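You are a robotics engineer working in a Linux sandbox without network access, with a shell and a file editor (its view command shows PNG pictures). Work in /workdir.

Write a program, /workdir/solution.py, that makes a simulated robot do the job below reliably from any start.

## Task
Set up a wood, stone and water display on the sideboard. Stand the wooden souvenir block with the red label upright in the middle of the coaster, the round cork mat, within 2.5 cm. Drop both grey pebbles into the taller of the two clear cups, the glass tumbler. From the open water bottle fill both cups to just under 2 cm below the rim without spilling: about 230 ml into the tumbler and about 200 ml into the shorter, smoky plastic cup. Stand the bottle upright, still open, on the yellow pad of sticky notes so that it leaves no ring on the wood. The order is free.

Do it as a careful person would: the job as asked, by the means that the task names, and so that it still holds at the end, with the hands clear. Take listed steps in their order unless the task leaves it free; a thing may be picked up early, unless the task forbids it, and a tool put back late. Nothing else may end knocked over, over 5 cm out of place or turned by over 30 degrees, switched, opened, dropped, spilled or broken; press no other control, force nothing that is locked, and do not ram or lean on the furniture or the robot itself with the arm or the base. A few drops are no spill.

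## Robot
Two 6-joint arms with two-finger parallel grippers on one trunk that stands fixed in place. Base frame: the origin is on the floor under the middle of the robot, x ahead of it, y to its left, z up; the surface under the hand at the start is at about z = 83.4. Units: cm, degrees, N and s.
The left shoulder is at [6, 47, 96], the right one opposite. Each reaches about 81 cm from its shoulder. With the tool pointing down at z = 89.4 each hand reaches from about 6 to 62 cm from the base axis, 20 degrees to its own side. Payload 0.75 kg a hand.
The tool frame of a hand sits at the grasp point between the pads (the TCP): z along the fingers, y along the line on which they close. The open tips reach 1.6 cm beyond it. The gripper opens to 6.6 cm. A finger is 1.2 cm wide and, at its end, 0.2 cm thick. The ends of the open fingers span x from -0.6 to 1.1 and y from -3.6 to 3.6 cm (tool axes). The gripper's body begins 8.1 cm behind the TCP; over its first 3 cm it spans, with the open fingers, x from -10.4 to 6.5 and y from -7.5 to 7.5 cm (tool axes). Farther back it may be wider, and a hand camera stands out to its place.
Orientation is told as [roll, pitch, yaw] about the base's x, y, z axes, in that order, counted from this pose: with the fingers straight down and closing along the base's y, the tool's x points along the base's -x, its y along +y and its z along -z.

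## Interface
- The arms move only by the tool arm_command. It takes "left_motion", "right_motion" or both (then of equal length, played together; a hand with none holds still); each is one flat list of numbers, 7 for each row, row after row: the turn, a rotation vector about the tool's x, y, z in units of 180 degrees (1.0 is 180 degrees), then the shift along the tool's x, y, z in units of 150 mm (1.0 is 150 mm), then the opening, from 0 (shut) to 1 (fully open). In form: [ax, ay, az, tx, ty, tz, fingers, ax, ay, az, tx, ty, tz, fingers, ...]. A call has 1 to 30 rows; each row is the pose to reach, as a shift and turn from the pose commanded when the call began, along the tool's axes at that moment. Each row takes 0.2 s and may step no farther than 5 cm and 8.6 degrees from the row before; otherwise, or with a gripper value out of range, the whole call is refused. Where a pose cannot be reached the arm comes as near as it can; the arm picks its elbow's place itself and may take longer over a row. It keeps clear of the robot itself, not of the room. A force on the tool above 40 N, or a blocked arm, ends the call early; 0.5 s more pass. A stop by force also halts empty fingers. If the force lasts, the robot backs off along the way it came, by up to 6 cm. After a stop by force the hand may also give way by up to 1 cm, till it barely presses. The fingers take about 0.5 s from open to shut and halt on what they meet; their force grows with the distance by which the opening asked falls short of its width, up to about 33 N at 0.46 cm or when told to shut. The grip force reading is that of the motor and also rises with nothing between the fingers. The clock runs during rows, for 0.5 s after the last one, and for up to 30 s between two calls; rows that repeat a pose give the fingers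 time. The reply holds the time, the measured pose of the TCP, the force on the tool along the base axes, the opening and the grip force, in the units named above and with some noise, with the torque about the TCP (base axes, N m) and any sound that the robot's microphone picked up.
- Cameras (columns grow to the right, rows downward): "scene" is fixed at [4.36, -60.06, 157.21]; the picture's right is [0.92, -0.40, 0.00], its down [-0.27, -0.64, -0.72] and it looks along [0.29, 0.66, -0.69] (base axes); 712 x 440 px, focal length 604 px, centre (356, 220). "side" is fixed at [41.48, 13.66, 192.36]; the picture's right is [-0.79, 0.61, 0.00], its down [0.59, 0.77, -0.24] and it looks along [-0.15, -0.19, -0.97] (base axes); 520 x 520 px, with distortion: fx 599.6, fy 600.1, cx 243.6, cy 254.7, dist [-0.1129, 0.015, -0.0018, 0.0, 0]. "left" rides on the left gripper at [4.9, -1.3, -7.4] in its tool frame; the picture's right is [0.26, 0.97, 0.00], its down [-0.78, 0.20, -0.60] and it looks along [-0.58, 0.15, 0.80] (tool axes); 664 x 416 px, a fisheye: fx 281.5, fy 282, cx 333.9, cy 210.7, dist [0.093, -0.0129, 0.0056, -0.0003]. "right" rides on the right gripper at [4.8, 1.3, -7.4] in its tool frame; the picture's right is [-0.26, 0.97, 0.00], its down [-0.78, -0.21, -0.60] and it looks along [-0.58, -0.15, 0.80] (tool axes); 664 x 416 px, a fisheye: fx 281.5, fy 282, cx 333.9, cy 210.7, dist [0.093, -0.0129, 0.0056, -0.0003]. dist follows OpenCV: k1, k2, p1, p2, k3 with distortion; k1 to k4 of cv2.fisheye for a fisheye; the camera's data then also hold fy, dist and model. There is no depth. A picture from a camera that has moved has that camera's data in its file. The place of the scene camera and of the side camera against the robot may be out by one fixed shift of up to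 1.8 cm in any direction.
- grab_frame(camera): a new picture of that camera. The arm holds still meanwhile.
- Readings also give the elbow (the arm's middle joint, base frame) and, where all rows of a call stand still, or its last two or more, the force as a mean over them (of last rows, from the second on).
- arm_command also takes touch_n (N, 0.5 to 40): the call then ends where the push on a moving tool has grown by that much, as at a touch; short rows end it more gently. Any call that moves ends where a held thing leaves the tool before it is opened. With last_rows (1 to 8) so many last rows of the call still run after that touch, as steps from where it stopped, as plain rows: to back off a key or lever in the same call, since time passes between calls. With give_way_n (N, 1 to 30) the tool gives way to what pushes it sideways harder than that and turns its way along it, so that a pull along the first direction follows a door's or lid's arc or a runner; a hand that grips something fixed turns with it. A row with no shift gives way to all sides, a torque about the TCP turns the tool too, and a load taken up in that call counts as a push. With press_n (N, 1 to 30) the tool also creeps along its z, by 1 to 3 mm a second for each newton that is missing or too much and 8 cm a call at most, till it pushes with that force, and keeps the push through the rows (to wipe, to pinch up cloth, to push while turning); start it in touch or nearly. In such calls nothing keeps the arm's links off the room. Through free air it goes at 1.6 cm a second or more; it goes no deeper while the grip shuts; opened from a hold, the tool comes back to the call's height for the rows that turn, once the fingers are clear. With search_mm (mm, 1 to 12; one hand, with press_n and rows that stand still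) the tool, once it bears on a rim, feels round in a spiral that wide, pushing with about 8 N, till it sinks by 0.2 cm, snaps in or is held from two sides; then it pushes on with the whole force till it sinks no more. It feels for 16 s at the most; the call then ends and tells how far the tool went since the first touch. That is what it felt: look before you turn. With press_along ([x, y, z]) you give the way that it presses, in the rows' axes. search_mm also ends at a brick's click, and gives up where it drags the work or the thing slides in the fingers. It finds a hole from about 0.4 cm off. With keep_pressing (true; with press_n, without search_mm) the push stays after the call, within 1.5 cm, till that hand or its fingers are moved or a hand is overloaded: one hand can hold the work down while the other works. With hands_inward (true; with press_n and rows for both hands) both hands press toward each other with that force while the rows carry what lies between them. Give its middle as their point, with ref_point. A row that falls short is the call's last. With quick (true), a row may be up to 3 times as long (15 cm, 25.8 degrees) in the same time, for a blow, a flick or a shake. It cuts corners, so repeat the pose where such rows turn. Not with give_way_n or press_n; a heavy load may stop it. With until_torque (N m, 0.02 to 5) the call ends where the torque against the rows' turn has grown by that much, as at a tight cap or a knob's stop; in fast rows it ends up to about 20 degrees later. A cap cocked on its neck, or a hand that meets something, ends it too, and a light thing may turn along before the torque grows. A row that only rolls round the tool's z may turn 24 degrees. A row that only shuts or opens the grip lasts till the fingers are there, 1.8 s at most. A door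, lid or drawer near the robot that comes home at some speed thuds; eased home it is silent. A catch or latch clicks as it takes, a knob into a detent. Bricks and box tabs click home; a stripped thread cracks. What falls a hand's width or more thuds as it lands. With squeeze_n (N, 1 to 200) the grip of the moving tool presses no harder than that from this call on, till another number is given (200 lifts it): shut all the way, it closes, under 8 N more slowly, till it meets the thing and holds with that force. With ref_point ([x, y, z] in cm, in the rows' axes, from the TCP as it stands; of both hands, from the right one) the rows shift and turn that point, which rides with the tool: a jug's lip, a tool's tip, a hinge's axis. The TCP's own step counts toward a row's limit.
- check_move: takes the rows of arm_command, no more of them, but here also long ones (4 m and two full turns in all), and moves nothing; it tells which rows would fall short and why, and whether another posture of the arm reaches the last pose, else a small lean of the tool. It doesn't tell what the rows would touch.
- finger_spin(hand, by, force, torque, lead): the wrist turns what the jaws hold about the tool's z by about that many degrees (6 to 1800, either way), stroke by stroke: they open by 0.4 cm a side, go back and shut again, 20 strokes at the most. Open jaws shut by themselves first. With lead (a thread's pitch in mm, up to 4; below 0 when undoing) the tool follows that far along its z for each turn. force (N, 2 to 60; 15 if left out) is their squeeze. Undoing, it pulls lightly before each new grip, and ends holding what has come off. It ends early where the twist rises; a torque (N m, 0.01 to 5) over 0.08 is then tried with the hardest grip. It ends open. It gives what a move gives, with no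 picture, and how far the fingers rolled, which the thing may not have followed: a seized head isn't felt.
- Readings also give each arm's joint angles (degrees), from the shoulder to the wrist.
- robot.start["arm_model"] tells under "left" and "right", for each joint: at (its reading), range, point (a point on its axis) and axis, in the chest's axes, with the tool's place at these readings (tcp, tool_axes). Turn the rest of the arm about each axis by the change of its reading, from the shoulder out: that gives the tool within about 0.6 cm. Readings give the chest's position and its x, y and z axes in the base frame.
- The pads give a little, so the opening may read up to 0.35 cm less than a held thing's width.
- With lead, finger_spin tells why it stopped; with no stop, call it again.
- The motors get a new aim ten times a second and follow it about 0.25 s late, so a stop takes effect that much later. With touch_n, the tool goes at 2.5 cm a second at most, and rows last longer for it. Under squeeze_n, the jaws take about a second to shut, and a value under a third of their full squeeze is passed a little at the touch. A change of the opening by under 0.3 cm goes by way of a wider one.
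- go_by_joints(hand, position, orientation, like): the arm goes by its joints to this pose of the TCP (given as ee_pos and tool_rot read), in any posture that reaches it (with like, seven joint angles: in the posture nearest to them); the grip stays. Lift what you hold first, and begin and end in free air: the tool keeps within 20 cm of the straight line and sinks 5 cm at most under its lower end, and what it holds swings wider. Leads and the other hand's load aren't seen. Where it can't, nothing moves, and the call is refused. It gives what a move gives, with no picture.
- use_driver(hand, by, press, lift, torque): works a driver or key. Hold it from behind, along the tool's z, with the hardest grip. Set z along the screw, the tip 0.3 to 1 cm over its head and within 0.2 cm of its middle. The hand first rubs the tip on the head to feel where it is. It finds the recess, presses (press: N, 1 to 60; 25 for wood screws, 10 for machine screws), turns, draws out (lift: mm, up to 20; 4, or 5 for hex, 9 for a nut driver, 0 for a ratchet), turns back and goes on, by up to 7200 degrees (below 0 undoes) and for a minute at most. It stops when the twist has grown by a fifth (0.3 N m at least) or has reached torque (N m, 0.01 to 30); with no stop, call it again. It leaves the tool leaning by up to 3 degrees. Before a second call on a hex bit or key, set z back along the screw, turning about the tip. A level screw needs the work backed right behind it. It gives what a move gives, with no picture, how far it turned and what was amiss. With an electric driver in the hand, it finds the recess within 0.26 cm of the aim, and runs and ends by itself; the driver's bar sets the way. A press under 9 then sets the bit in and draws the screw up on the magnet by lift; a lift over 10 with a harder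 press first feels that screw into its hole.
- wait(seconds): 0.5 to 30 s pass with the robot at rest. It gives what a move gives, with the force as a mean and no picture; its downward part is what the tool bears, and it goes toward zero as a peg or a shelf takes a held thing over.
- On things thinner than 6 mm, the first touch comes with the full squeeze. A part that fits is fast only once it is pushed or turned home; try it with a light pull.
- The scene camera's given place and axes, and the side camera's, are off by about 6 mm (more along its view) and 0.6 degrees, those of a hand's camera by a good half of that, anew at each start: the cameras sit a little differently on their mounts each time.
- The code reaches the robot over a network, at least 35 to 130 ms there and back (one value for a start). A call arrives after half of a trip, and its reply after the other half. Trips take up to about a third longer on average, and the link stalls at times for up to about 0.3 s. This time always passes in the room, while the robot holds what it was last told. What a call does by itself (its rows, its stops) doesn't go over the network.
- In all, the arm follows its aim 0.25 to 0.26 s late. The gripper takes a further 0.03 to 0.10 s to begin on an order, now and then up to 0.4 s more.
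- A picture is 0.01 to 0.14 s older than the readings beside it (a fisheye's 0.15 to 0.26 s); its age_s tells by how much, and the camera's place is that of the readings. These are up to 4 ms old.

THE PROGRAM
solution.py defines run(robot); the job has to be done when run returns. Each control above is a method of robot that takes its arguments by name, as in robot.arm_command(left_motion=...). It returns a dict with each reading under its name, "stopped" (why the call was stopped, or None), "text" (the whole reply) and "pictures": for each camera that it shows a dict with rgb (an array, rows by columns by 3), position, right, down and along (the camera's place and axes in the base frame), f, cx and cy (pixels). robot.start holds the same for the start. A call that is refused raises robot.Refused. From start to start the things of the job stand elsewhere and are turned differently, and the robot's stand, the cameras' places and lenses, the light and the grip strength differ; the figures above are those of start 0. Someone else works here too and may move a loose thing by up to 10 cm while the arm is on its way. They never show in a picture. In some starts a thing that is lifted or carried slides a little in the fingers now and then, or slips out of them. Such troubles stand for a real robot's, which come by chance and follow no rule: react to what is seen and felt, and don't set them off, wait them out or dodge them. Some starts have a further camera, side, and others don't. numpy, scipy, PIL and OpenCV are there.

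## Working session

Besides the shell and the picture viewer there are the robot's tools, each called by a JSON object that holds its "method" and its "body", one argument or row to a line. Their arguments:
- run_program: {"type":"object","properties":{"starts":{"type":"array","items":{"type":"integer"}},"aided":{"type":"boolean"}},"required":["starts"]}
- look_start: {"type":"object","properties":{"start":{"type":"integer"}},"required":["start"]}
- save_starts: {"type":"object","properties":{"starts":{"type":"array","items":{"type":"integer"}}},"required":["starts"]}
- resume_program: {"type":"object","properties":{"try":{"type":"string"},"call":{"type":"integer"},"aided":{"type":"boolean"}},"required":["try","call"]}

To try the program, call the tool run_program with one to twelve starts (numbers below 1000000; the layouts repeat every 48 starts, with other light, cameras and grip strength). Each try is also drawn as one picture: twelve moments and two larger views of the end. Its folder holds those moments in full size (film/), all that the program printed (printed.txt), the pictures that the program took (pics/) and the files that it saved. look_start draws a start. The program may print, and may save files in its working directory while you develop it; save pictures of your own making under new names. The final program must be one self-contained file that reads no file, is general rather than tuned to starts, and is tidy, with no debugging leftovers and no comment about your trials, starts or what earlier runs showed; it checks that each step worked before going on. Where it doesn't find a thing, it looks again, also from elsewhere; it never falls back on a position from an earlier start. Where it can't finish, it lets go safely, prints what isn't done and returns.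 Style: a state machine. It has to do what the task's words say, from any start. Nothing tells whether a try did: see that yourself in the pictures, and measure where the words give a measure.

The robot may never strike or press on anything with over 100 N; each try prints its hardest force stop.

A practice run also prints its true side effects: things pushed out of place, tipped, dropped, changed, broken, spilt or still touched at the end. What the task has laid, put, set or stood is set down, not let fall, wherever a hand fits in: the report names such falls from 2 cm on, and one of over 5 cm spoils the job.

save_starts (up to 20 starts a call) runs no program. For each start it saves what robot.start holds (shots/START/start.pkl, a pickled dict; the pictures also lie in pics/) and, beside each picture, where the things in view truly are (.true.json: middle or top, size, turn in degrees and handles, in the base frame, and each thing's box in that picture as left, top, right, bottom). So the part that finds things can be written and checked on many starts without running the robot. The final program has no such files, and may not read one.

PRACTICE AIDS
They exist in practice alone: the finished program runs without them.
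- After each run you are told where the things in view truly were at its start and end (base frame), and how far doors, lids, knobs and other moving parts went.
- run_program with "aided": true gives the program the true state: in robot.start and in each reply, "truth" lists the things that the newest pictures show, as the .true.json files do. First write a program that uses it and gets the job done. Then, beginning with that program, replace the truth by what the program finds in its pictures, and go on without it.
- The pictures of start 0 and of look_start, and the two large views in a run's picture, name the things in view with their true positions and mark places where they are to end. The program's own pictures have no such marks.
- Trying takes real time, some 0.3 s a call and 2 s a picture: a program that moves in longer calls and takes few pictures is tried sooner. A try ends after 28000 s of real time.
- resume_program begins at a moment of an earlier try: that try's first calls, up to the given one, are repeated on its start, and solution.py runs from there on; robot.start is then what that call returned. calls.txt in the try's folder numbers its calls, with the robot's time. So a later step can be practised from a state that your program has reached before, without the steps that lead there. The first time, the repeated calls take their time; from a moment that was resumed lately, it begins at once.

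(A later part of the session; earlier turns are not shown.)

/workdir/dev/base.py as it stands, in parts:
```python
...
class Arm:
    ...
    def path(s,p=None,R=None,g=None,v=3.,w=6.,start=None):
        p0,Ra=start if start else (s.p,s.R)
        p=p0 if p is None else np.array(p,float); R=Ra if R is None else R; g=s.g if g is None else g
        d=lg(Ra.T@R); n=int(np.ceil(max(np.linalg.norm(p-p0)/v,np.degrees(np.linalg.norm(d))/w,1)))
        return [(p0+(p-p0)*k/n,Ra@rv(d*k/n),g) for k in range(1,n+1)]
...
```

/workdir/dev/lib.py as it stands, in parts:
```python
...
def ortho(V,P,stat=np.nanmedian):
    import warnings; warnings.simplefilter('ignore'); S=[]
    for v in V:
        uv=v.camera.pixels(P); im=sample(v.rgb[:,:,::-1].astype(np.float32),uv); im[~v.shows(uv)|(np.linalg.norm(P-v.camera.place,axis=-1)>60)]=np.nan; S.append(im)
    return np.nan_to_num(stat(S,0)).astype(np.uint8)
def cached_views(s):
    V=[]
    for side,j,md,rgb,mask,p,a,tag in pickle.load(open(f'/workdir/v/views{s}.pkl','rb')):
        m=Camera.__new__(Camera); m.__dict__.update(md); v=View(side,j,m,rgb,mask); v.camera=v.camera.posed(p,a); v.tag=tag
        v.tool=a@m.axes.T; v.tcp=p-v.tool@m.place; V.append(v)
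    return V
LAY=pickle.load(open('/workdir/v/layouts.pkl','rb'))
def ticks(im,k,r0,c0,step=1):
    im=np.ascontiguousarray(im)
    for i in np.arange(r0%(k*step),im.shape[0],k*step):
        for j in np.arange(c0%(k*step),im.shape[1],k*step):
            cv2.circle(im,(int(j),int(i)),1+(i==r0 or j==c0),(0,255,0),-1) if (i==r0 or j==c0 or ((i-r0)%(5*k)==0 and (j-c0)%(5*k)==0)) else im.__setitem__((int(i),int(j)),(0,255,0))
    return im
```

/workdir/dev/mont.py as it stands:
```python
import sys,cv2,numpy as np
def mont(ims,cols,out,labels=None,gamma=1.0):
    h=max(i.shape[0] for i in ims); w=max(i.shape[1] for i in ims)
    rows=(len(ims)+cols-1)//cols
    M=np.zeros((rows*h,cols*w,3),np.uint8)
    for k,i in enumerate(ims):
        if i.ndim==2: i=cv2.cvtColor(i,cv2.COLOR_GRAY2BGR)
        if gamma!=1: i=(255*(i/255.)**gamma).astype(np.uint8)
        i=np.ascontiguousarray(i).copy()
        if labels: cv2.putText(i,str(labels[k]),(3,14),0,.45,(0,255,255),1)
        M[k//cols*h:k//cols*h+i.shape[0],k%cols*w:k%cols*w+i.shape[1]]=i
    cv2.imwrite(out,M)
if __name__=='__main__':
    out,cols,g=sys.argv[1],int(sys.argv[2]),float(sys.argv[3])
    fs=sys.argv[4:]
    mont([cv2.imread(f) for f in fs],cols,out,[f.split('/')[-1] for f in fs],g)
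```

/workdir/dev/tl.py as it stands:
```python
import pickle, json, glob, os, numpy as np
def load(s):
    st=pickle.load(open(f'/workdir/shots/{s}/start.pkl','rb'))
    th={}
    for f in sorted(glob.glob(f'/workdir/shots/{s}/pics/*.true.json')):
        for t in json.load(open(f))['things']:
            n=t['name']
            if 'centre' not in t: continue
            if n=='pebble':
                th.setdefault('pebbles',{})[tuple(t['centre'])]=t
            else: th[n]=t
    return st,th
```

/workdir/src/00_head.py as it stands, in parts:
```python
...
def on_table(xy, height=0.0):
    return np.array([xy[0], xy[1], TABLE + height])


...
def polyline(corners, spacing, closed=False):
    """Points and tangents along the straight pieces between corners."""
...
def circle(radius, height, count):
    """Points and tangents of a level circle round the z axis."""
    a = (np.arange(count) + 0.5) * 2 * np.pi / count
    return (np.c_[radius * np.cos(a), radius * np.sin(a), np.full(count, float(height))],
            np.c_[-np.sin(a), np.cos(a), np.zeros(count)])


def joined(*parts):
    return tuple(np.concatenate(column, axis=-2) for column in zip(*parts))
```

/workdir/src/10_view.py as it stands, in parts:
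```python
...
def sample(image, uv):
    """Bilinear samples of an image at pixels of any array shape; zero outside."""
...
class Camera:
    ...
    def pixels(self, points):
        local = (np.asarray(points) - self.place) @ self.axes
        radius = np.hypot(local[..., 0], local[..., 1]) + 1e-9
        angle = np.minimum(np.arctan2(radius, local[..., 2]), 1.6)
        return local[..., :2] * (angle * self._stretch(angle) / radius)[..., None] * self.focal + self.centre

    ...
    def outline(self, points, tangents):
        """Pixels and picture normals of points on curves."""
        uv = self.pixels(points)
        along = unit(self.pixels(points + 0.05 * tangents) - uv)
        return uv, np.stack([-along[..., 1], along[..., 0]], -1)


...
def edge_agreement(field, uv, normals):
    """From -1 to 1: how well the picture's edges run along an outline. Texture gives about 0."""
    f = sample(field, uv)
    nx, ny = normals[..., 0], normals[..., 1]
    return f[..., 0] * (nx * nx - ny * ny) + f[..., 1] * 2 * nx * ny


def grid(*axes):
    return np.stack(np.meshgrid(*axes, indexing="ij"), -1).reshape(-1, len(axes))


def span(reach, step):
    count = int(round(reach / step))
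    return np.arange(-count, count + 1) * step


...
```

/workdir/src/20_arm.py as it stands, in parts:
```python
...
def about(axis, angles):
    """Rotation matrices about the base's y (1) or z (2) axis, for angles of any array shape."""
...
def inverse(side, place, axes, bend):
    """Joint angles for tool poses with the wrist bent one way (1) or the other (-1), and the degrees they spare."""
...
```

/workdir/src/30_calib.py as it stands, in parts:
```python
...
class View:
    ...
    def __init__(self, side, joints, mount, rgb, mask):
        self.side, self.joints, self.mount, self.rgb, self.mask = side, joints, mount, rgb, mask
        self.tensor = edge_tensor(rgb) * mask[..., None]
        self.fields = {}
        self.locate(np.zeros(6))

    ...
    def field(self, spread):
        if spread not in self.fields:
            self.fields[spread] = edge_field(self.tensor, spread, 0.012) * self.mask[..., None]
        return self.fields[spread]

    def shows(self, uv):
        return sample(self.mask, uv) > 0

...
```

View /workdir/v/a.png

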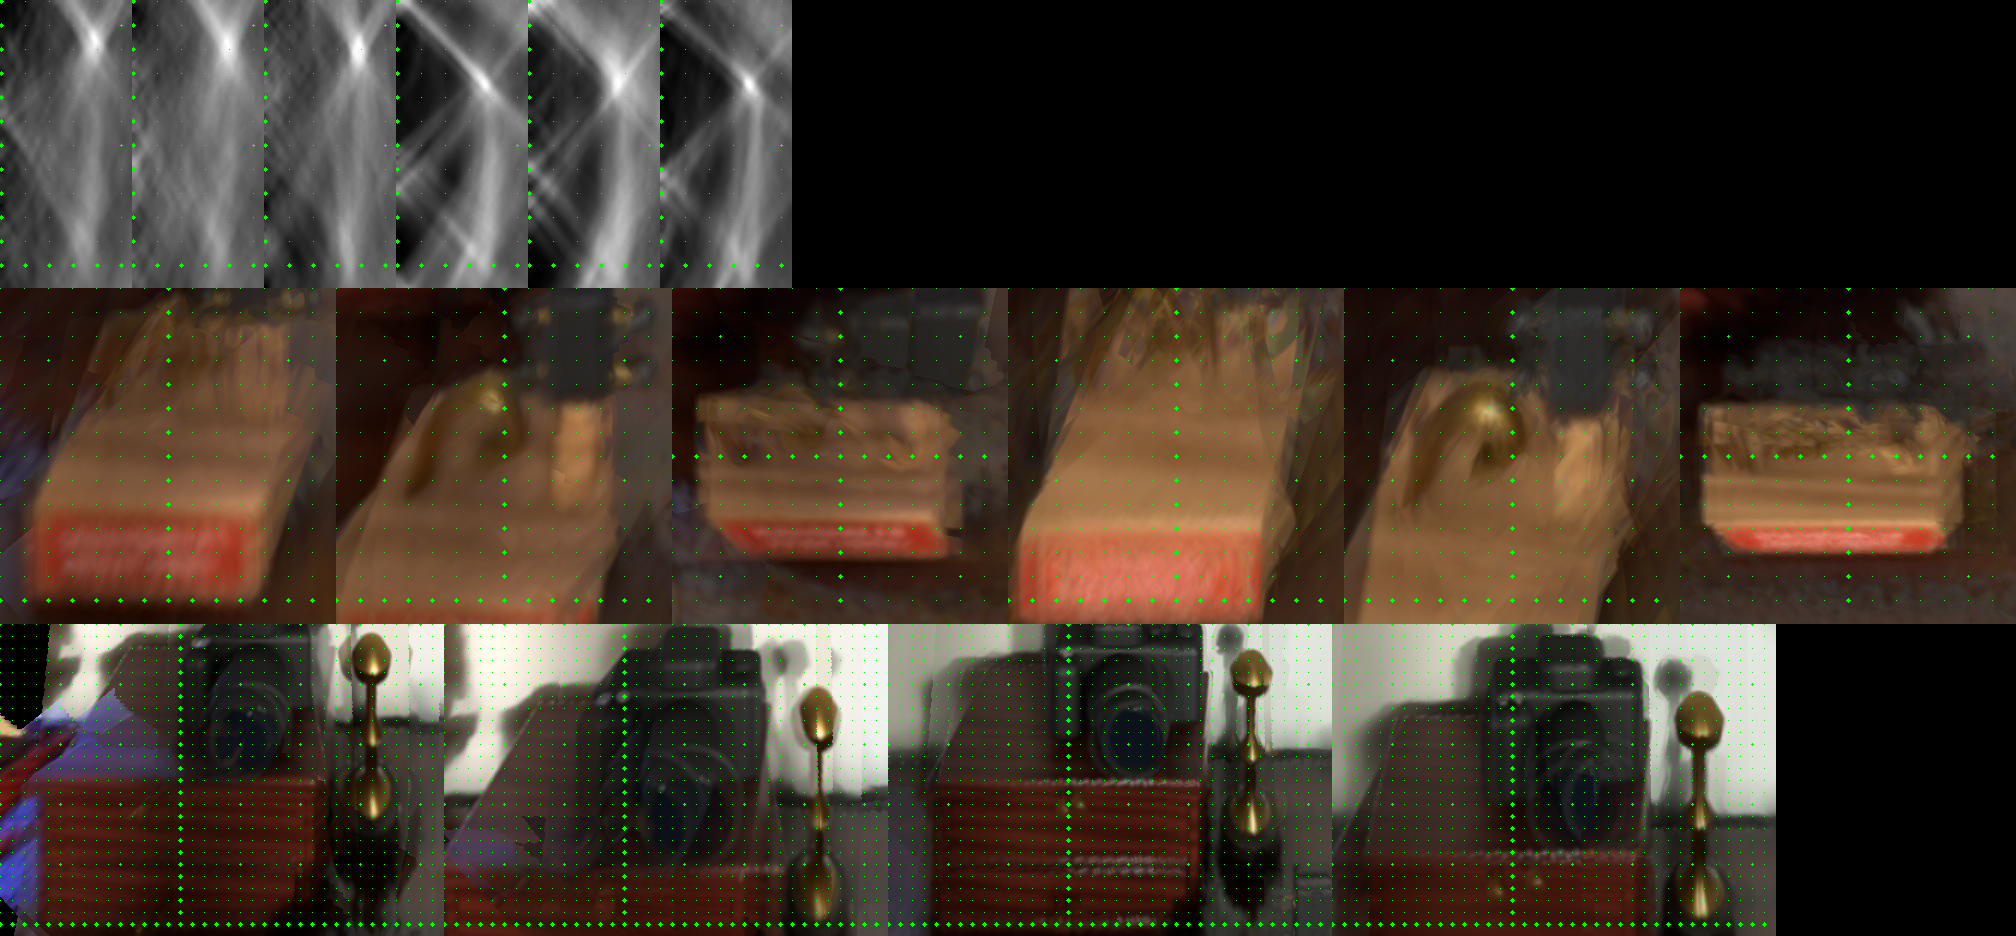

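```bash
cd /workdir
python - <<'E'
s=open('/workdir/src/30_calib.py').read()
s=s.replace('''        self.fields = {}
''','''        self.colours = cv2.GaussianBlur(np.log(rgb.astype(np.float32) + 14.0), (0, 0), 1.2)
        self.fields = {}
''')
open('/workdir/src/30_calib.py','w').write(s)
E
cat > src/40_shapes.py <<'E'
# ---------------------------------------------------------------- what the things look like

BRIGHTER = np.array([1.2, 1.2, 0.6])
REDDER = np.array([4.0, -4.0, 0.0])
YELLOWER = np.array([1.5, 1.5, -3.0])
WARMER = np.array([3.0, 0.0, -3.0])


def ring(radius, height, count, opaque=False):
    """A level circle as points, tangents and the ways from which they can be seen."""
    points, tangents = circle(radius, height, count)
    return points, tangents, np.cross(tangents, UP) * opaque


def face(corners, normal, spacing):
    points, tangents = polyline(corners, spacing, closed=True)
    return points, tangents, np.tile(np.array(normal, float), (len(points), 1))


def level_corners(half_x, half_y, height):
    return [(half_x * i, half_y * j, height) for i, j in ((-1, -1), (1, -1), (1, 1), (-1, 1))]


def front_corners(x, right, left, low, high):
    return [(x, right, low), (x, left, low), (x, left, high), (x, right, high)]


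def border(corners, spacing=1.5):
    return polyline(corners, spacing, closed=True)[0]


def dots(radius, height, count=12):
    return circle(radius, height, count)[0]


class Shape:
    """A thing's edges and contrasts in its own frame. A pose is x, y and the turn about the vertical.

    curves: edges fixed on the thing. profiles: heights and radii of round parts, whose outline depends on the view.
    contrasts: pairs of points and the way in which the first differ in colour from the second.
    period: the turn after which it looks the same, or 0 for a round thing.
    """

    def __init__(self, curves, profiles=(), contrasts=(), period=0.0, spacing=0.9):
        self.curves, self.contrasts, self.period = joined(*curves), contrasts, period
        pieces = [polyline([(r, 0, h) for h, r in profile], spacing) for profile in profiles]
        self.slopes = joined(*pieces) if pieces else None

    def contours(self, poses, eye):
        """Points, tangents and visibility of the edges, for each pose, as seen from a place."""
        origins = np.c_[poses[:, :2], np.full(len(poses), TABLE)][:, None]
        spin = np.swapaxes(about(2, poses[:, 2]), 1, 2)
        points, tangents, normals = (part @ spin for part in self.curves)
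        points = points + origins
        seen = ((eye - points) * normals).sum(-1) >= 0
        if self.slopes is None:
            return points, tangents, seen
        (radius, _, height), (flare, _, rise) = self.slopes[0].T, self.slopes[1].T
        to_eye = eye - origins
        distance = np.hypot(to_eye[..., 0], to_eye[..., 1]) + 1e-6
        toward = to_eye * [1, 1, 0] / distance[..., None]
        cosine = (radius + flare / rise * (to_eye[..., 2] - height)) / distance
        sine = np.sqrt(np.maximum(1 - cosine ** 2, 0))
        points, tangents, seen = [points], [tangents], [seen]
        for hand in (-1, 1):
            outward = toward * cosine[..., None] + hand * np.cross(UP, toward) * sine[..., None]
            points.append(origins + outward * radius[:, None] + UP * height[:, None])
            tangents.append(outward * flare[:, None] + UP * rise[:, None])
            seen.append(sine > 0.3)
        return np.concatenate(points, 1), np.concatenate(tangents, 1), np.concatenate(seen, 1)

    def likeness(self, views, poses, spread, edges=True):
        """About 0 where the views show nothing of the kind, up to 1 where they show the thing at that pose."""
        sums, counts = np.zeros((2, len(poses))), np.zeros((2, len(poses)))
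        for view in views:
            camera = view.camera
            origins = np.c_[poses[:, :2], np.full(len(poses), TABLE)]
            centres = camera.pixels(origins + 3 * UP)
            near = np.flatnonzero((np.linalg.norm(origins - camera.place, axis=1) < SIGHT_RANGE)
                                  & (np.abs(centres - camera.centre) < camera.centre + 60).all(1))
            for part in np.array_split(near, len(near) // 1500 + 1) if len(near) else ():
                if edges:
                    points, tangents, seen = self.contours(poses[part], camera.place)
                    uv, normals = camera.outline(points, tangents)
                    seen &= view.shows(uv)
                    sums[0, part] += (edge_agreement(view.field(spread), uv, normals) * seen).mean(1)
                    counts[0, part] += seen.mean(1)
                spin = np.swapaxes(about(2, poses[part, 2]), 1, 2)
                for inner, outer, way in self.contrasts:
                    a, b = (camera.pixels(points @ spin + origins[part, None]) for points in (inner, outer))
                    seen = view.shows(a) & view.shows(b)
                    step = np.tanh((sample(view.colours, a) - sample(view.colours, b)) @ way)
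                    sums[1, part] += (step * seen).mean(1) / len(self.contrasts)
                    counts[1, part] += seen.mean(1) / len(self.contrasts)
        means = sums / (counts + 0.2 * np.sqrt(len(views)))
        return means[1] if not edges else means.mean(0) if self.contrasts else means[0]


SIGHT_RANGE = 58.0
TUMBLER_RIM, CUP_RIM = (9.2, 3.88), (7.5, 3.7)
BOTTLE_PROFILE = [(0.6, 3.15), (13.3, 3.15), (19.3, 1.25)]
BOTTLE_HEIGHT, MOUTH_RADIUS = 21.3, 1.15
COASTER_HEIGHT, PAD_HEIGHT, PEBBLE_HEIGHT = 0.6, 1.0, 1.3
HEADSTOCK_Y = -3.9

SHAPES = {
    "coaster": Shape([ring(4.97, 0.5, 40)], contrasts=[(dots(4.2, 0.6), dots(5.9, 0.3), BRIGHTER),
                                                       (dots(2.5, 0.6), dots(6.5, 0.3), BRIGHTER)]),
    "pad": Shape([face(level_corners(3.8, 3.8, 0.75), UP, 0.8)], period=np.pi / 2,
                 contrasts=[(dots(3.0, 1.0), dots(6.2, 0.5), BRIGHTER), (dots(2.2, 1.0), dots(6.6, 0.5), BRIGHTER)]),
    "block": Shape([face(level_corners(2.5, 5, 4), UP, 1.0), face(front_corners(-2.5, -5, 5, 0, 4), (-1, 0, 0), 1.2),
                    face(front_corners(-2.5, -4.6, 4.6, 0.4, 3.6), (-1, 0, 0), 1.2),
                    face(front_corners(0, HEADSTOCK_Y - 1.2, HEADSTOCK_Y + 1.2, 8.3, 12.5), (0, 0, 0), 1.2)],
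                   period=2 * np.pi,
                   contrasts=[(border(front_corners(-2.5, -3.6, 3.6, 1.4, 2.6)), border(level_corners(0.6, 3.6, 4)) - [1.3, 0, 0], REDDER),
                              (border(level_corners(1.8, 4.3, 4), 2.2), border(level_corners(1.8, 4.3, 4), 2.2) * [3.0, 1.7, 0.5], BRIGHTER)]),
    "tumbler": Shape([ring(TUMBLER_RIM[1], TUMBLER_RIM[0], 44), ring(3.4, 0.1, 24, opaque=True)],
                     [[(1.0, 3.55), (8.6, 3.9)]]),
    "cup": Shape([ring(CUP_RIM[1], CUP_RIM[0], 36), ring(3.2, 0.1, 24, opaque=True)], [[(0.6, 3.25), (7.2, 3.72)]]),
    "bottle": Shape([ring(3.15, 5.5, 20, opaque=True), ring(3.15, 10.7, 20, opaque=True), ring(2.9, 0.2, 20, opaque=True),
                     ring(1.55, 19.9, 12)], [BOTTLE_PROFILE]),
    "pebble": Shape([ring(1.05, 0.65, 16)]),
    "trophy": Shape([ring(2.95, 3.0, 16)], [[(0.3, 3.0), (2.6, 3.0)], [(4.0, 1.8), (7.0, 0.55), (9.5, 0.85), (11.0, 0.4), (15.0, 0.4)]],
                    contrasts=[(dots(1.0, 17.3, 8), dots(3.2, 17.3, 8), YELLOWER), (dots(1.0, 4.6, 8), dots(3.0, 4.6, 8), YELLOWER)]),
    "chest": Shape([face(front_corners(-6.75, -11, 11, 0.2, 12), (0, 0, 0), 1.2)],
                   contrasts=[(border(front_corners(-6.75, -9.5, 9.5, 2, 10.5), 3), border(front_corners(-6.75, -9.5, 9.5, 2, 10.5), 3) * [1, 1.35, 1.9] - [0, 0, 5.6], REDDER)]),
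}


def peaks(poses, scores, apart, count):
    """The best poses that lie apart from each other."""
    chosen, scores = [], scores.copy()
    for _ in range(count):
        chosen.append(poses[np.argmax(scores)])
        scores[np.hypot(*(poses[:, :2] - chosen[-1][:2]).T) < apart] = -np.inf
    return chosen


def search(shape, views, places, count=6):
    """The likeliest poses of a thing near the places, with their likeness, the best first."""
    turns = np.arange(0, shape.period - 0.01, np.pi / 12) if shape.period else np.zeros(1)
    if shape.period:
        coarse = places[::3]
        poses = np.c_[np.repeat(coarse, len(turns[::2]), 0), np.tile(turns[::2], len(coarse))]
        seeds = peaks(poses, shape.likeness(views, poses, 0, edges=False), 3.0, count)
    else:
        poses = np.c_[places, np.zeros(len(places))]
        seeds = peaks(poses, shape.likeness(views, poses, 2.2), 2.5, count)
    found = []
    for pose in seeds:
        if shape.period:
            poses = [pose[0], pose[1], 0] + grid(span(1.5, 0.5), span(1.5, 0.5), turns)
            pose = poses[np.argmax(shape.likeness(views, poses, 2.6))]
        poses = pose + grid(span(0.6, 0.15), span(0.6, 0.15), span(0.13, 0.045) if shape.period else [0.0])
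        scores = shape.likeness(views, poses, 1.2)
        found.append((float(scores.max()), poses[np.argmax(scores)]))
    return sorted(found, key=lambda entry: -entry[0])
E
cat > dev/t14.py <<'E'
exec(open('/workdir/dev/lib.py').read())
def tru(l,n):
    if n=='pebble': return [p[0] for p in l['pebbles']]
    if n=='block': return [l[n]+[0,.9]]
    if n=='trophy': return [l['chest']+[-.7,-15.7]]
    return [l[n]]
places=grid(np.arange(22,74,.6),np.arange(-58,45,.6))
for s in map(int,sys.argv[1].split(',')):
    V=cached_views(s); l=LAY[s%48]
    for n in sys.argv[2:] or SHAPES:
        t0=time.time(); F=search(SHAPES[n],V,places); out=''
        for sc,p in F[:5]:
            d=min((p[:2]-t for t in tru(l,n)),key=np.linalg.norm)
            out+=' %.2f'%sc+('*(%.1f,%.1f,%.0f)'%(*d,np.degrees(p[2])) if np.linalg.norm(d)<1.5 else '[%.0f,%.0f]'%tuple(p[:2]-l['chest']))
        print(s,'%-8s'%n,'%.1fs'%(time.time()-t0),out)
E
python dev/t14.py 100,101 > v/o1 & python dev/t14.py 102,103 > v/o2; wait; cat v/o1 v/o2 | sort -k2,2 -s
```

```text
100 block    2.7s  0.66*(0.3,-0.1,0) 0.34[3,7] 0.34[-20,32] 0.29[-6,24] 0.29[-7,27]
101 block    2.8s  0.69*(-0.1,-0.0,0) 0.61*(-0.1,-0.9,-3) 0.42[-19,-53] 0.37[-15,-19] 0.34[-22,-3]
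102 block    2.8s  0.67*(-0.4,0.1,0) 0.61*(-0.3,0.7,0) 0.40[2,6] 0.39[2,6] 0.33[-19,-42]
103 block    2.7s  0.73*(-0.6,0.3,0) 0.72*(-0.5,-0.1,0) 0.40[4,8] 0.35[3,-7] 0.27[-19,2]
100 bottle   1.9s  0.52*(0.4,-0.2,0) 0.27[-29,-3] 0.26[-14,-28] 0.25[-29,7] 0.24[-28,-12]
101 bottle   2.2s  0.67*(-0.3,-0.0,0) 0.30[-19,-53] 0.26[-17,-32] 0.24[-32,-16] 0.23[-32,-20]
102 bottle   1.9s  0.61*(-0.4,-0.2,0) 0.30[-14,-31] 0.26[-19,-41] 0.26[-17,-44] 0.24[-2,-28]
103 bottle   2.2s  0.63*(-0.2,-0.1,0) 0.28[-14,-50] 0.25[-4,-68] 0.24[-17,-32] 0.24[4,-68]
100 chest    1.1s  0.64*(0.3,-0.3,0) 0.42[1,2] 0.40[0,-3] 0.37[-20,0] 0.34[-20,4]
101 chest    1.5s  0.58*(-0.1,-0.7,0) 0.49[0,-3] 0.44[-1,-2] 0.35[-22,-19] 0.35[1,2]
102 chest    1.1s  0.63*(-0.2,-0.7,0) 0.51[-1,-2] 0.44[0,2] 0.40[-0,-4] 0.36[-0,-7]
103 chest    1.3s  0.66*(-0.5,-0.2,0) 0.47*(0.5,-1.1,0) 0.42[-0,3] 0.42[-2,-1] 0.34[-0,-6]
100 coaster  1.1s  0.88*(0.1,-0.3,0) 0.50[-14,0] 0.50[-17,0] 0.40[3,-52] 0.37[-11,-12]
101 coaster  1.0s  0.87*(-0.1,-0.2,0) 0.63[-3,-50] 0.49[-2,-51] 0.46*(-1.0,1.1,0) 0.46[-20,-2]
102 coaster  1.1s  0.81*(-0.5,-0.1,0) 0.61[3,-43] 0.47[-20,6] 0.44*(0.7,0.8,0) 0.39[-13,-15]
103 coaster  1.0s  0.85*(-0.6,0.0,0) 0.54[-1,-46] 0.46[-18,6] 0.43[-18,3] 0.40[-12,-14]
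100 cup      1.2s  0.49*(0.7,-0.3,0) 0.47[-8,-52] 0.28[-14,-28] 0.27[-29,-7] 0.24[-17,0]
101 cup      1.5s  0.55*(0.1,0.1,0) 0.54[-18,-54] 0.30[-17,-32] 0.28[-14,-17] 0.24[-8,-48]
102 cup      1.2s  0.59*(-0.0,-0.0,0) 0.47[-18,-43] 0.30[-12,-31] 0.26[-21,2] 0.23[-17,-44]
103 cup      1.4s  0.63*(-0.1,0.2,0) 0.53[-12,-51] 0.38[-17,-32] 0.27[-10,-52] 0.22[-20,1]
100 pad      0.9s  0.60[-15,1] 0.59[-15,0] 0.58[-16,1] 0.53*(0.7,-0.2,33) 0.48[-12,-11]
101 pad      0.8s  0.81*(-0.1,-0.2,27) 0.60[-18,-2] 0.59[-18,-2] 0.58[-19,-2] 0.48[-13,-17]
102 pad      0.8s  0.82*(-0.1,0.0,0) 0.56[-20,6] 0.46[-13,-14] 0.46[-14,-16] 0.36[-19,21]
103 pad      0.7s  0.74*(-0.3,0.1,0) 0.74*(-0.3,0.2,0) 0.57[-18,4] 0.57[-17,4] 0.50[-12,-14]
100 pebble   0.3s  0.60*(0.2,-0.5,0) 0.45[-3,-60] 0.45*(0.3,-0.3,0) 0.41[-9,-2] 0.27[-12,-4]
101 pebble   0.3s  0.50*(-0.2,-0.2,0) 0.36[-3,-60] 0.35*(-0.3,-0.2,0) 0.35[0,-51] 0.30[-22,-4]
102 pebble   0.3s  0.64*(-0.2,-0.1,0) 0.56[-4,-60] 0.50*(-0.6,-0.3,0) 0.34[5,-44] 0.28[8,-38]
103 pebble   0.3s  0.71*(-0.4,-0.1,0) 0.54[-4,-60] 0.50*(-0.5,0.0,0) 0.36[1,-46] 0.32[-10,-4]
100 trophy   1.0s  0.57*(0.1,-0.2,0) 0.26[-5,-59] 0.26[-28,-6] 0.24[2,-64] 0.23[-28,-3]
101 trophy   1.2s  0.57*(-0.7,-0.6,0) 0.35*(1.2,-0.3,0) 0.25[2,-77] 0.24[1,-81] 0.22[14,-87]
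102 trophy   1.0s  0.58*(-0.5,-0.4,0) 0.23[-6,-59] 0.22[1,-78] 0.22[3,-78] 0.22[-14,-13]
103 trophy   1.1s  0.59*(-0.9,0.1,0) 0.28[2,-66] 0.27*(1.2,0.1,0) 0.25[6,-68] 0.24[-6,-59]
100 tumbler  1.3s  0.53*(0.1,-0.2,0) 0.43[-8,-52] 0.33[3,-33] 0.23[-29,-8] 0.21[-28,-39]
101 tumbler  1.7s  0.50*(-0.2,-0.1,0) 0.43[-17,-54] 0.37[-7,-32] 0.23[-33,-17] 0.22[-22,-10]
102 tumbler  1.4s  0.49*(-0.3,0.0,0) 0.42[-17,-43] 0.38[-2,-28] 0.24[7,-6] 0.23[-21,1]
103 tumbler  1.6s  0.55*(-0.3,-0.0,0) 0.48[-12,-51] 0.36[-7,-32] 0.28[-10,-51] 0.19[-21,1]
```

```bash
cd /workdir
cat > dev/t15.py <<'E'
exec(open('/workdir/dev/lib.py').read())
for d in ('006_start2','007_start100','007_start101'):
    rec=pickle.load(open(f'runs/{d}/rec.pkl','rb')); prev={}; print(d); n=0
    for r in rec:
        e=r.get('extra') or {}
        if 'cmd' not in e or e['hand']!='right': continue
        h=e['hand']; qm=np.delete(r[h+'_joint angles'],2); b=np.sign(qm[4])
        qc=np.degrees(inverse(h,np.array(e['cmd'][0]),e['cmd'][1],b)[0]); n+=1
        if n<(22 if d[:3]=='006' else 9): print(qm.round(0),'dq',(qc-prev.get(h,qc)).round(1),'err',(qm-qc).round(1),r[h+'_grip_width'])
        prev[h]=qc
E
python dev/t15.py
```

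```text
006_start2
[ 16. -15.  84.   0. 113.  16.] dq [0. 0. 0. 0. 0. 0.] err [-0.   0.6  0.1  0.1 -0.5 -0.1] 6.61
[ 23. -29. 164.  -1. -34.   1.] dq [   7.3  -13.7   81.    -0.6 -147.9  -15.7] err [-0.2  0.8 -0.2 -0.7  0.8  0.5] 6.61
[ 24. -12. 153.  -0. -40.   0.] dq [  0.8  17.7 -11.8   1.2  -5.9  -0.8] err [-0.5 -0.2  0.8 -1.   0.5  0.8] 6.61
[ 25. -12. 153.   2. -40.  -1.] dq [ 0.4  0.1 -0.8  1.  -0.5 -0.9] err [-0.   0.1  0.7  0.4  0.7 -0.1] 6.61
[ 25. -12. 152.   1. -41.  -1.] dq [-0.3 -0.1  0.1 -1.1 -0.1  0.7] err [ 0.3  0.2  0.5  0.8  0.4 -0.8] 6.61
[ 25.   2. 154.   1. -58.  -1.] dq [  0.   14.3   2.7  -0.1 -17.1   0.2] err [ 0.2 -0.3 -0.2  0.5  0.8 -0.5] 6.61
[ 24.   3. 155.   0. -59.  -0.] dq [-0.3  0.6  0.8 -0.4 -0.3  0.7] err [ 0.3 -0.1 -0.2  0.4  0.1 -0.5] 6.61
[ 24.   3. 155.   0. -59.   0.] dq [-0.1 -0.2 -0.  -0.   0.6  0.1] err [ 0.1  0.4 -0.   0.1 -0.4 -0.3] 6.61
[ 24.   3. 155.  -0. -59.   0.] dq [0. 0. 0. 0. 0. 0.] err [ 0.1  0.4 -0.  -0.1 -0.4 -0.2] 5.87
[ 24. -11. 154.  -0. -39.   0.] dq [  0.  -15.9  -3.   -0.   18.9   0. ] err [-0.1  2.   1.1 -0.3  0.5  0.1] 5.86
[ 41.  -6. 155.   6. -48.  -3.] dq [ 17.    7.6   2.2   6.2 -10.1  -3.4] err [-0.2  0.1  0.1 -0.1  1.   0.3] 5.86
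[ 43.  -5. 155.  13. -49. -27.] dq [  2.1  -0.4  -0.2   7.1  -0.3 -24.1] err [-0.   0.7  0.4  0.2  0.9  0.1] 5.86
[ 46.  -1. 155.  20. -56. -49.] dq [  3.3   4.6   0.4   6.4  -7.2 -22. ] err [0.1 0.4 0.1 0.5 0.7 0.2] 5.86
[ 49.   3. 155.  23. -62. -58.] dq [ 2.3  4.2  0.1  2.9 -5.7 -9.7] err [-0.1  0.3  0.1 -0.   0.8  0.7] 5.87
[ 49.   3. 155.  22. -62. -59.] dq [ 0.1 -0.3 -0.1  0.1 -0.8 -0.8] err [-0.2  0.8  0.2 -0.2  1.   0.5] 5.87
[ 49.   3. 155.  23. -63. -59.] dq [ 0.1 -0.5 -0.1  0.1 -0.2  0.2] err [-0.1  1.3  0.3  0.2  0.6  0.2] 5.87
[ 49.   3. 155.  23. -64. -60.] dq [-0.6  0.6  0.1 -0.8 -0.9 -1.2] err [0.4 0.7 0.2 0.9 0.6 0.3] 5.87
[ 48.   4. 155.  22. -65. -62.] dq [-0.6  1.2  0.1 -0.8 -1.1 -1.5] err [0.5 0.3 0.2 0.8 0.8 0.2] 5.87
[ 48.   6. 155.  21. -66. -63.] dq [-0.5  1.2  0.1 -0.5 -1.3 -1.5] err [0.2 0.5 0.1 0.5 0.7 0.7] 5.87
[ 47.   6. 155.  21. -67. -65.] dq [-0.2  1.   0.1 -0.2 -1.2 -1.7] err [0.4 0.5 0.  0.8 0.7 0.5] 5.87
[ 47.   7. 155.  21. -68. -66.] dq [-0.4  1.2  0.1 -0.4 -1.4 -1.5] err [ 0.1 -0.1 -0.   0.5  1.5  0.3] 5.87
007_start100
[  3. -25.  95.  -0. 105.   3.] dq [0. 0. 0. 0. 0. 0.] err [ 0.4  0.8 -0.8  0.1  0.1  0.2] 6.6
[ 40. -16.  88.  -4. 104.  39.] dq [37.2 11.1 -9.1 -3.1 -0.8 36.3] err [ 0.3 -0.9  1.3 -0.2  0.   0. ] 6.6
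[ 59.   9.  59.  -5. 109.  57.] dq [ 18.5  24.8 -28.8  -1.2   5.2  17.8] err [ 0.3 -0.7  1.4 -0.5 -0.4 -0.2] 6.6
[ 66.  33.  19.  -6. 125.  61.] dq [ 10.3  30.7 -46.8  -1.3  16.9   8.4] err [-3.3 -7.   8.  -0.4 -1.2 -3.9] 6.6
[ 60.  34.  20.  -2. 126.  59.] dq [-24.1   0.5   0.   15.6   8.1 -14.1] err [ 15.6  -6.7   8.8 -11.9  -8.7   8. ] 6.6
[ 29.  21.  46.   6. 123.  32.] dq [-15.3 -21.5  34.9  -4.  -11.6 -19.1] err [-0.3  1.1 -0.5  0.5  0.1 -0.1] 6.6
[  7.   8.  64.   3. 119.   8.] dq [-21.7 -12.9  18.7  -4.3  -4.5 -23.9] err [-0.7  1.8 -1.   1.2  0.3 -0.5] 6.6
[ 28. -43. 124.  -2.  79.   8.] dq [ 22.3 -49.9  59.2  -4.9 -38.9   1.7] err [-2.1  0.3 -0.3  1.8 -0.4 -1.9] 6.6
007_start101
[  1. -26.  96.   1. 105.   1.] dq [0. 0. 0. 0. 0. 0.] err [-1.7  0.4  0.4  1.  -0.6 -1.5] 6.6
[ 39. -17.  89.  -3. 104.  38.] dq [37.2 11.1 -9.1 -3.1 -0.8 36.3] err [-1.4 -1.8  2.   0.6 -0.5 -1.1] 6.6
[ 58.   8.  60.  -4. 109.  57.] dq [ 18.5  24.8 -28.8  -1.2   5.2  17.8] err [-0.2 -1.6  1.9  0.2 -0.8 -0.1] 6.6
[ 65.  35.  16.  -6. 126.  62.] dq [ 10.3  30.7 -46.8  -1.3  16.9   8.4] err [-3.6 -5.8  5.2  0.1 -0.2 -3.6] 6.6
[ 62.  35.  16.  -3. 126.  60.] dq [-24.1   0.5   0.   15.6   8.1 -14.1] err [ 17.5  -6.3   5.3 -13.1  -8.2   9.1] 6.6
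[ 29.  20.  47.   6. 123.  32.] dq [-15.3 -21.5  34.9  -4.  -11.6 -19.1] err [-0.2  0.1  0.8 -0.  -0.2 -0.3] 6.6
[  7.   9.  65.   2. 119.   8.] dq [-21.7 -12.9  18.7  -4.3  -4.5 -23.9] err [-0.4  2.3 -0.2  0.3  0.3 -0.7] 6.6
[ 27. -42. 123.  -2.  80.   7.] dq [ 22.3 -49.9  59.2  -4.9 -38.9   1.7] err [-3.   1.  -0.6  1.4  0.8 -3.1] 6.6
```

```bash
cd /workdir && rm -f v/a.png && ls runs/007_start100/film | head -20 && python - <<'E'
import cv2,sys
sys.path.insert(0,'dev')
from mont import mont
a=cv2.imread('runs/007_start100/film.png'); print(a.shape)
mont([cv2.resize(a,None,fx=.62,fy=.62,interpolation=cv2.INTER_AREA)],1,'v/a.png',None,.7)
E
```

```text
00_0s.png
01_6s.png
02_6s.png
03_11s.png
04_17s.png
05_17s.png
06_22s.png
07_22s.png
08_28s.png
09_28s.png
10_28s.png
11_29s.png
(1000, 1280, 3)
```

View /workdir/v/a.png

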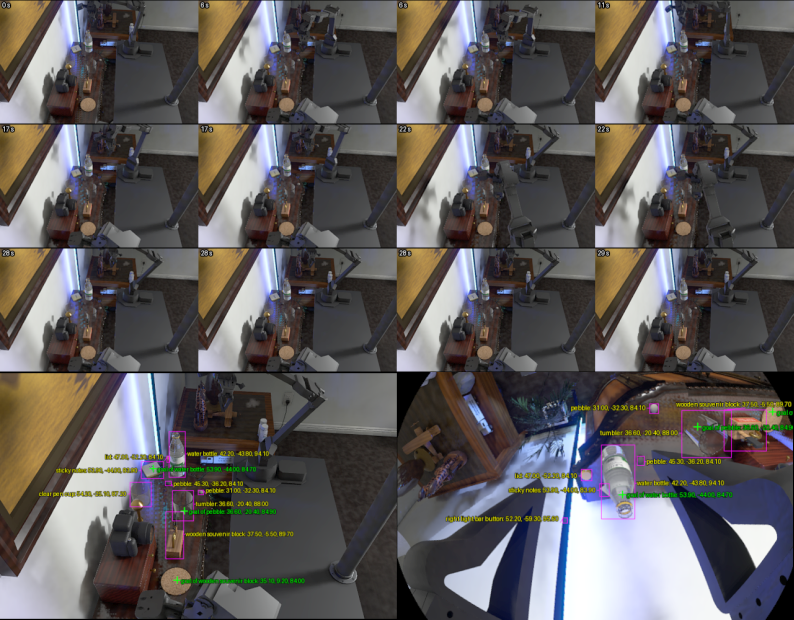

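```bash
cd /workdir && cat > dev/t10.py <<'E'
exec(open('/workdir/dev/lib.py').read())
seen={}
for s in range(60):
    for f in glob.glob(f'shots/{s}/pics/*.true.json'):
        for t in json.load(open(f))['things']:
            p=t.get('centre',t.get('top',t.get('at')))
            if t['name'] in('pebble','tumbler','coaster','water bottle','clear pen cup','sticky notes','wooden souvenir block','lid'): continue
            if p is None: seen.setdefault(t['name'],{})[s%48]=str(t)[:150]; continue
            l=LAY[s%48]; lo=min(l['pad'][1],l['bottle'][1],*[q[0][1] for q in l['pebbles']])
            seen.setdefault(t['name'],{})[s%48]=(round(p[0]-l['chest'][0],1),round(p[1]-l['chest'][1]),p[2],t.get('yaw'))+((round(p[1]-lo),) if 'light' in t['name'] else ())
for k,v in seen.items(): print(k,len(v),sorted(set(map(str,v.values())))[:9])
print(sorted(set((tuple(load(s)[0]['right_ee_pos']) for s in range(0,48,6)))))
E
python dev/t10.py | sed 's/np.float64//g' | cut -c1-420
```

```text
model ship 39 ['((-1.0), 44, 103.6, -90.0)', '((-1.4), 44, 103.6, -90.0)', '((-1.7), 44, 103.6, -90.0)', '((-2.0), 44, 103.6, -90.0)', '((-2.1), 44, 103.6, -90.0)', '((-5.4), 37, 103.6, -90.0)', '((-5.4), 38, 103.6, -90.0)', '((-5.4), 39, 103.6, -90.0)', '((-5.4), 40, 103.6, -90.0)']
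forest picture block 39 ['((-11.2), 29, 87.4, -90.0)', '((-11.2), 30, 87.4, -90.0)', '((-11.2), 31, 87.4, -90.0)', '((-11.2), 32, 87.4, -90.0)', '((-11.2), 33, 87.4, -90.0)', '((-11.2), 34, 87.4, -90.0)', '((-11.2), 40, 87.4, -90.0)', '((-11.2), 41, 87.4, -90.0)', '((-11.2), 42, 87.4, -90.0)']
keepsake chest lid 38 ['((-0.2), 0, 95.4, None)', '((-0.3), 0, 95.4, None)']
camera 36 ['((-2.1), -4, 101.1, -90.0)', '((-2.2), -4, 101.1, -90.0)']
brass trophy 32 ['((-0.7), -16, 93.1, -90.0)']
keepsake chest 17 ['((0.0), 0, 89.0, -90.0)']
keepsake chest drawer 12 ['((-2.1), 0, 85.7, None)']
sideboard drawer 10 ['((-11.6), -11, 73.6, None)', '((-11.6), -14, 73.6, None)', '((-11.6), -15, 73.6, None)', '((-11.6), -16, 73.6, None)', '((-6.9), -8, 73.6, None)']
right light bar button 27 ['((-1.1), -73, 95.6, None, -15)', '((-1.2), -73, 95.6, None, -17)', '((1.5), -65, 95.6, None, -18)', '((1.5), -66, 95.6, None, -14)', '((1.5), -66, 95.6, None, -15)', '((1.5), -67, 95.6, None, -12)', '((1.5), -67, 95.6, None, -14)', '((1.5), -67, 95.6, None, -15)', '((1.5), -67, 95.6, None, -17)']
[(27.87, -21.84, 113.4), (28.51, -40.93, 113.49), (29.16, -20.19, 113.36), (29.48, -29.73, 117.82), (32.18, -26.8, 113.35), (32.58, -42.74, 113.45), (34.27, -36.03, 113.42), (36.07, -38.27, 113.39)]
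```

```bash
cd /workdir && rm -f v/a.png && cat > dev/t13.py <<'E'
exec(open('/workdir/dev/lib.py').read())
ims=[];k=10
for s in(100,103,102):
    V=cached_views(s); b=on_table([LAY[s%48]['chest'][0]+1.5,-59.3])
    z,y=np.meshgrid(np.arange(30,-10,-1/k),np.arange(12,-10,-1/k),indexing='ij')
    for tag in('r0','r1','r6'): ims.append(ticks(ortho([v for v in V if v.tag==tag],b+np.stack([0*y,y,z],-1)),k,30*k,12*k))
mont(ims,9,'v/a.png')
E
python dev/t13.py
```

```text
(no output)
```

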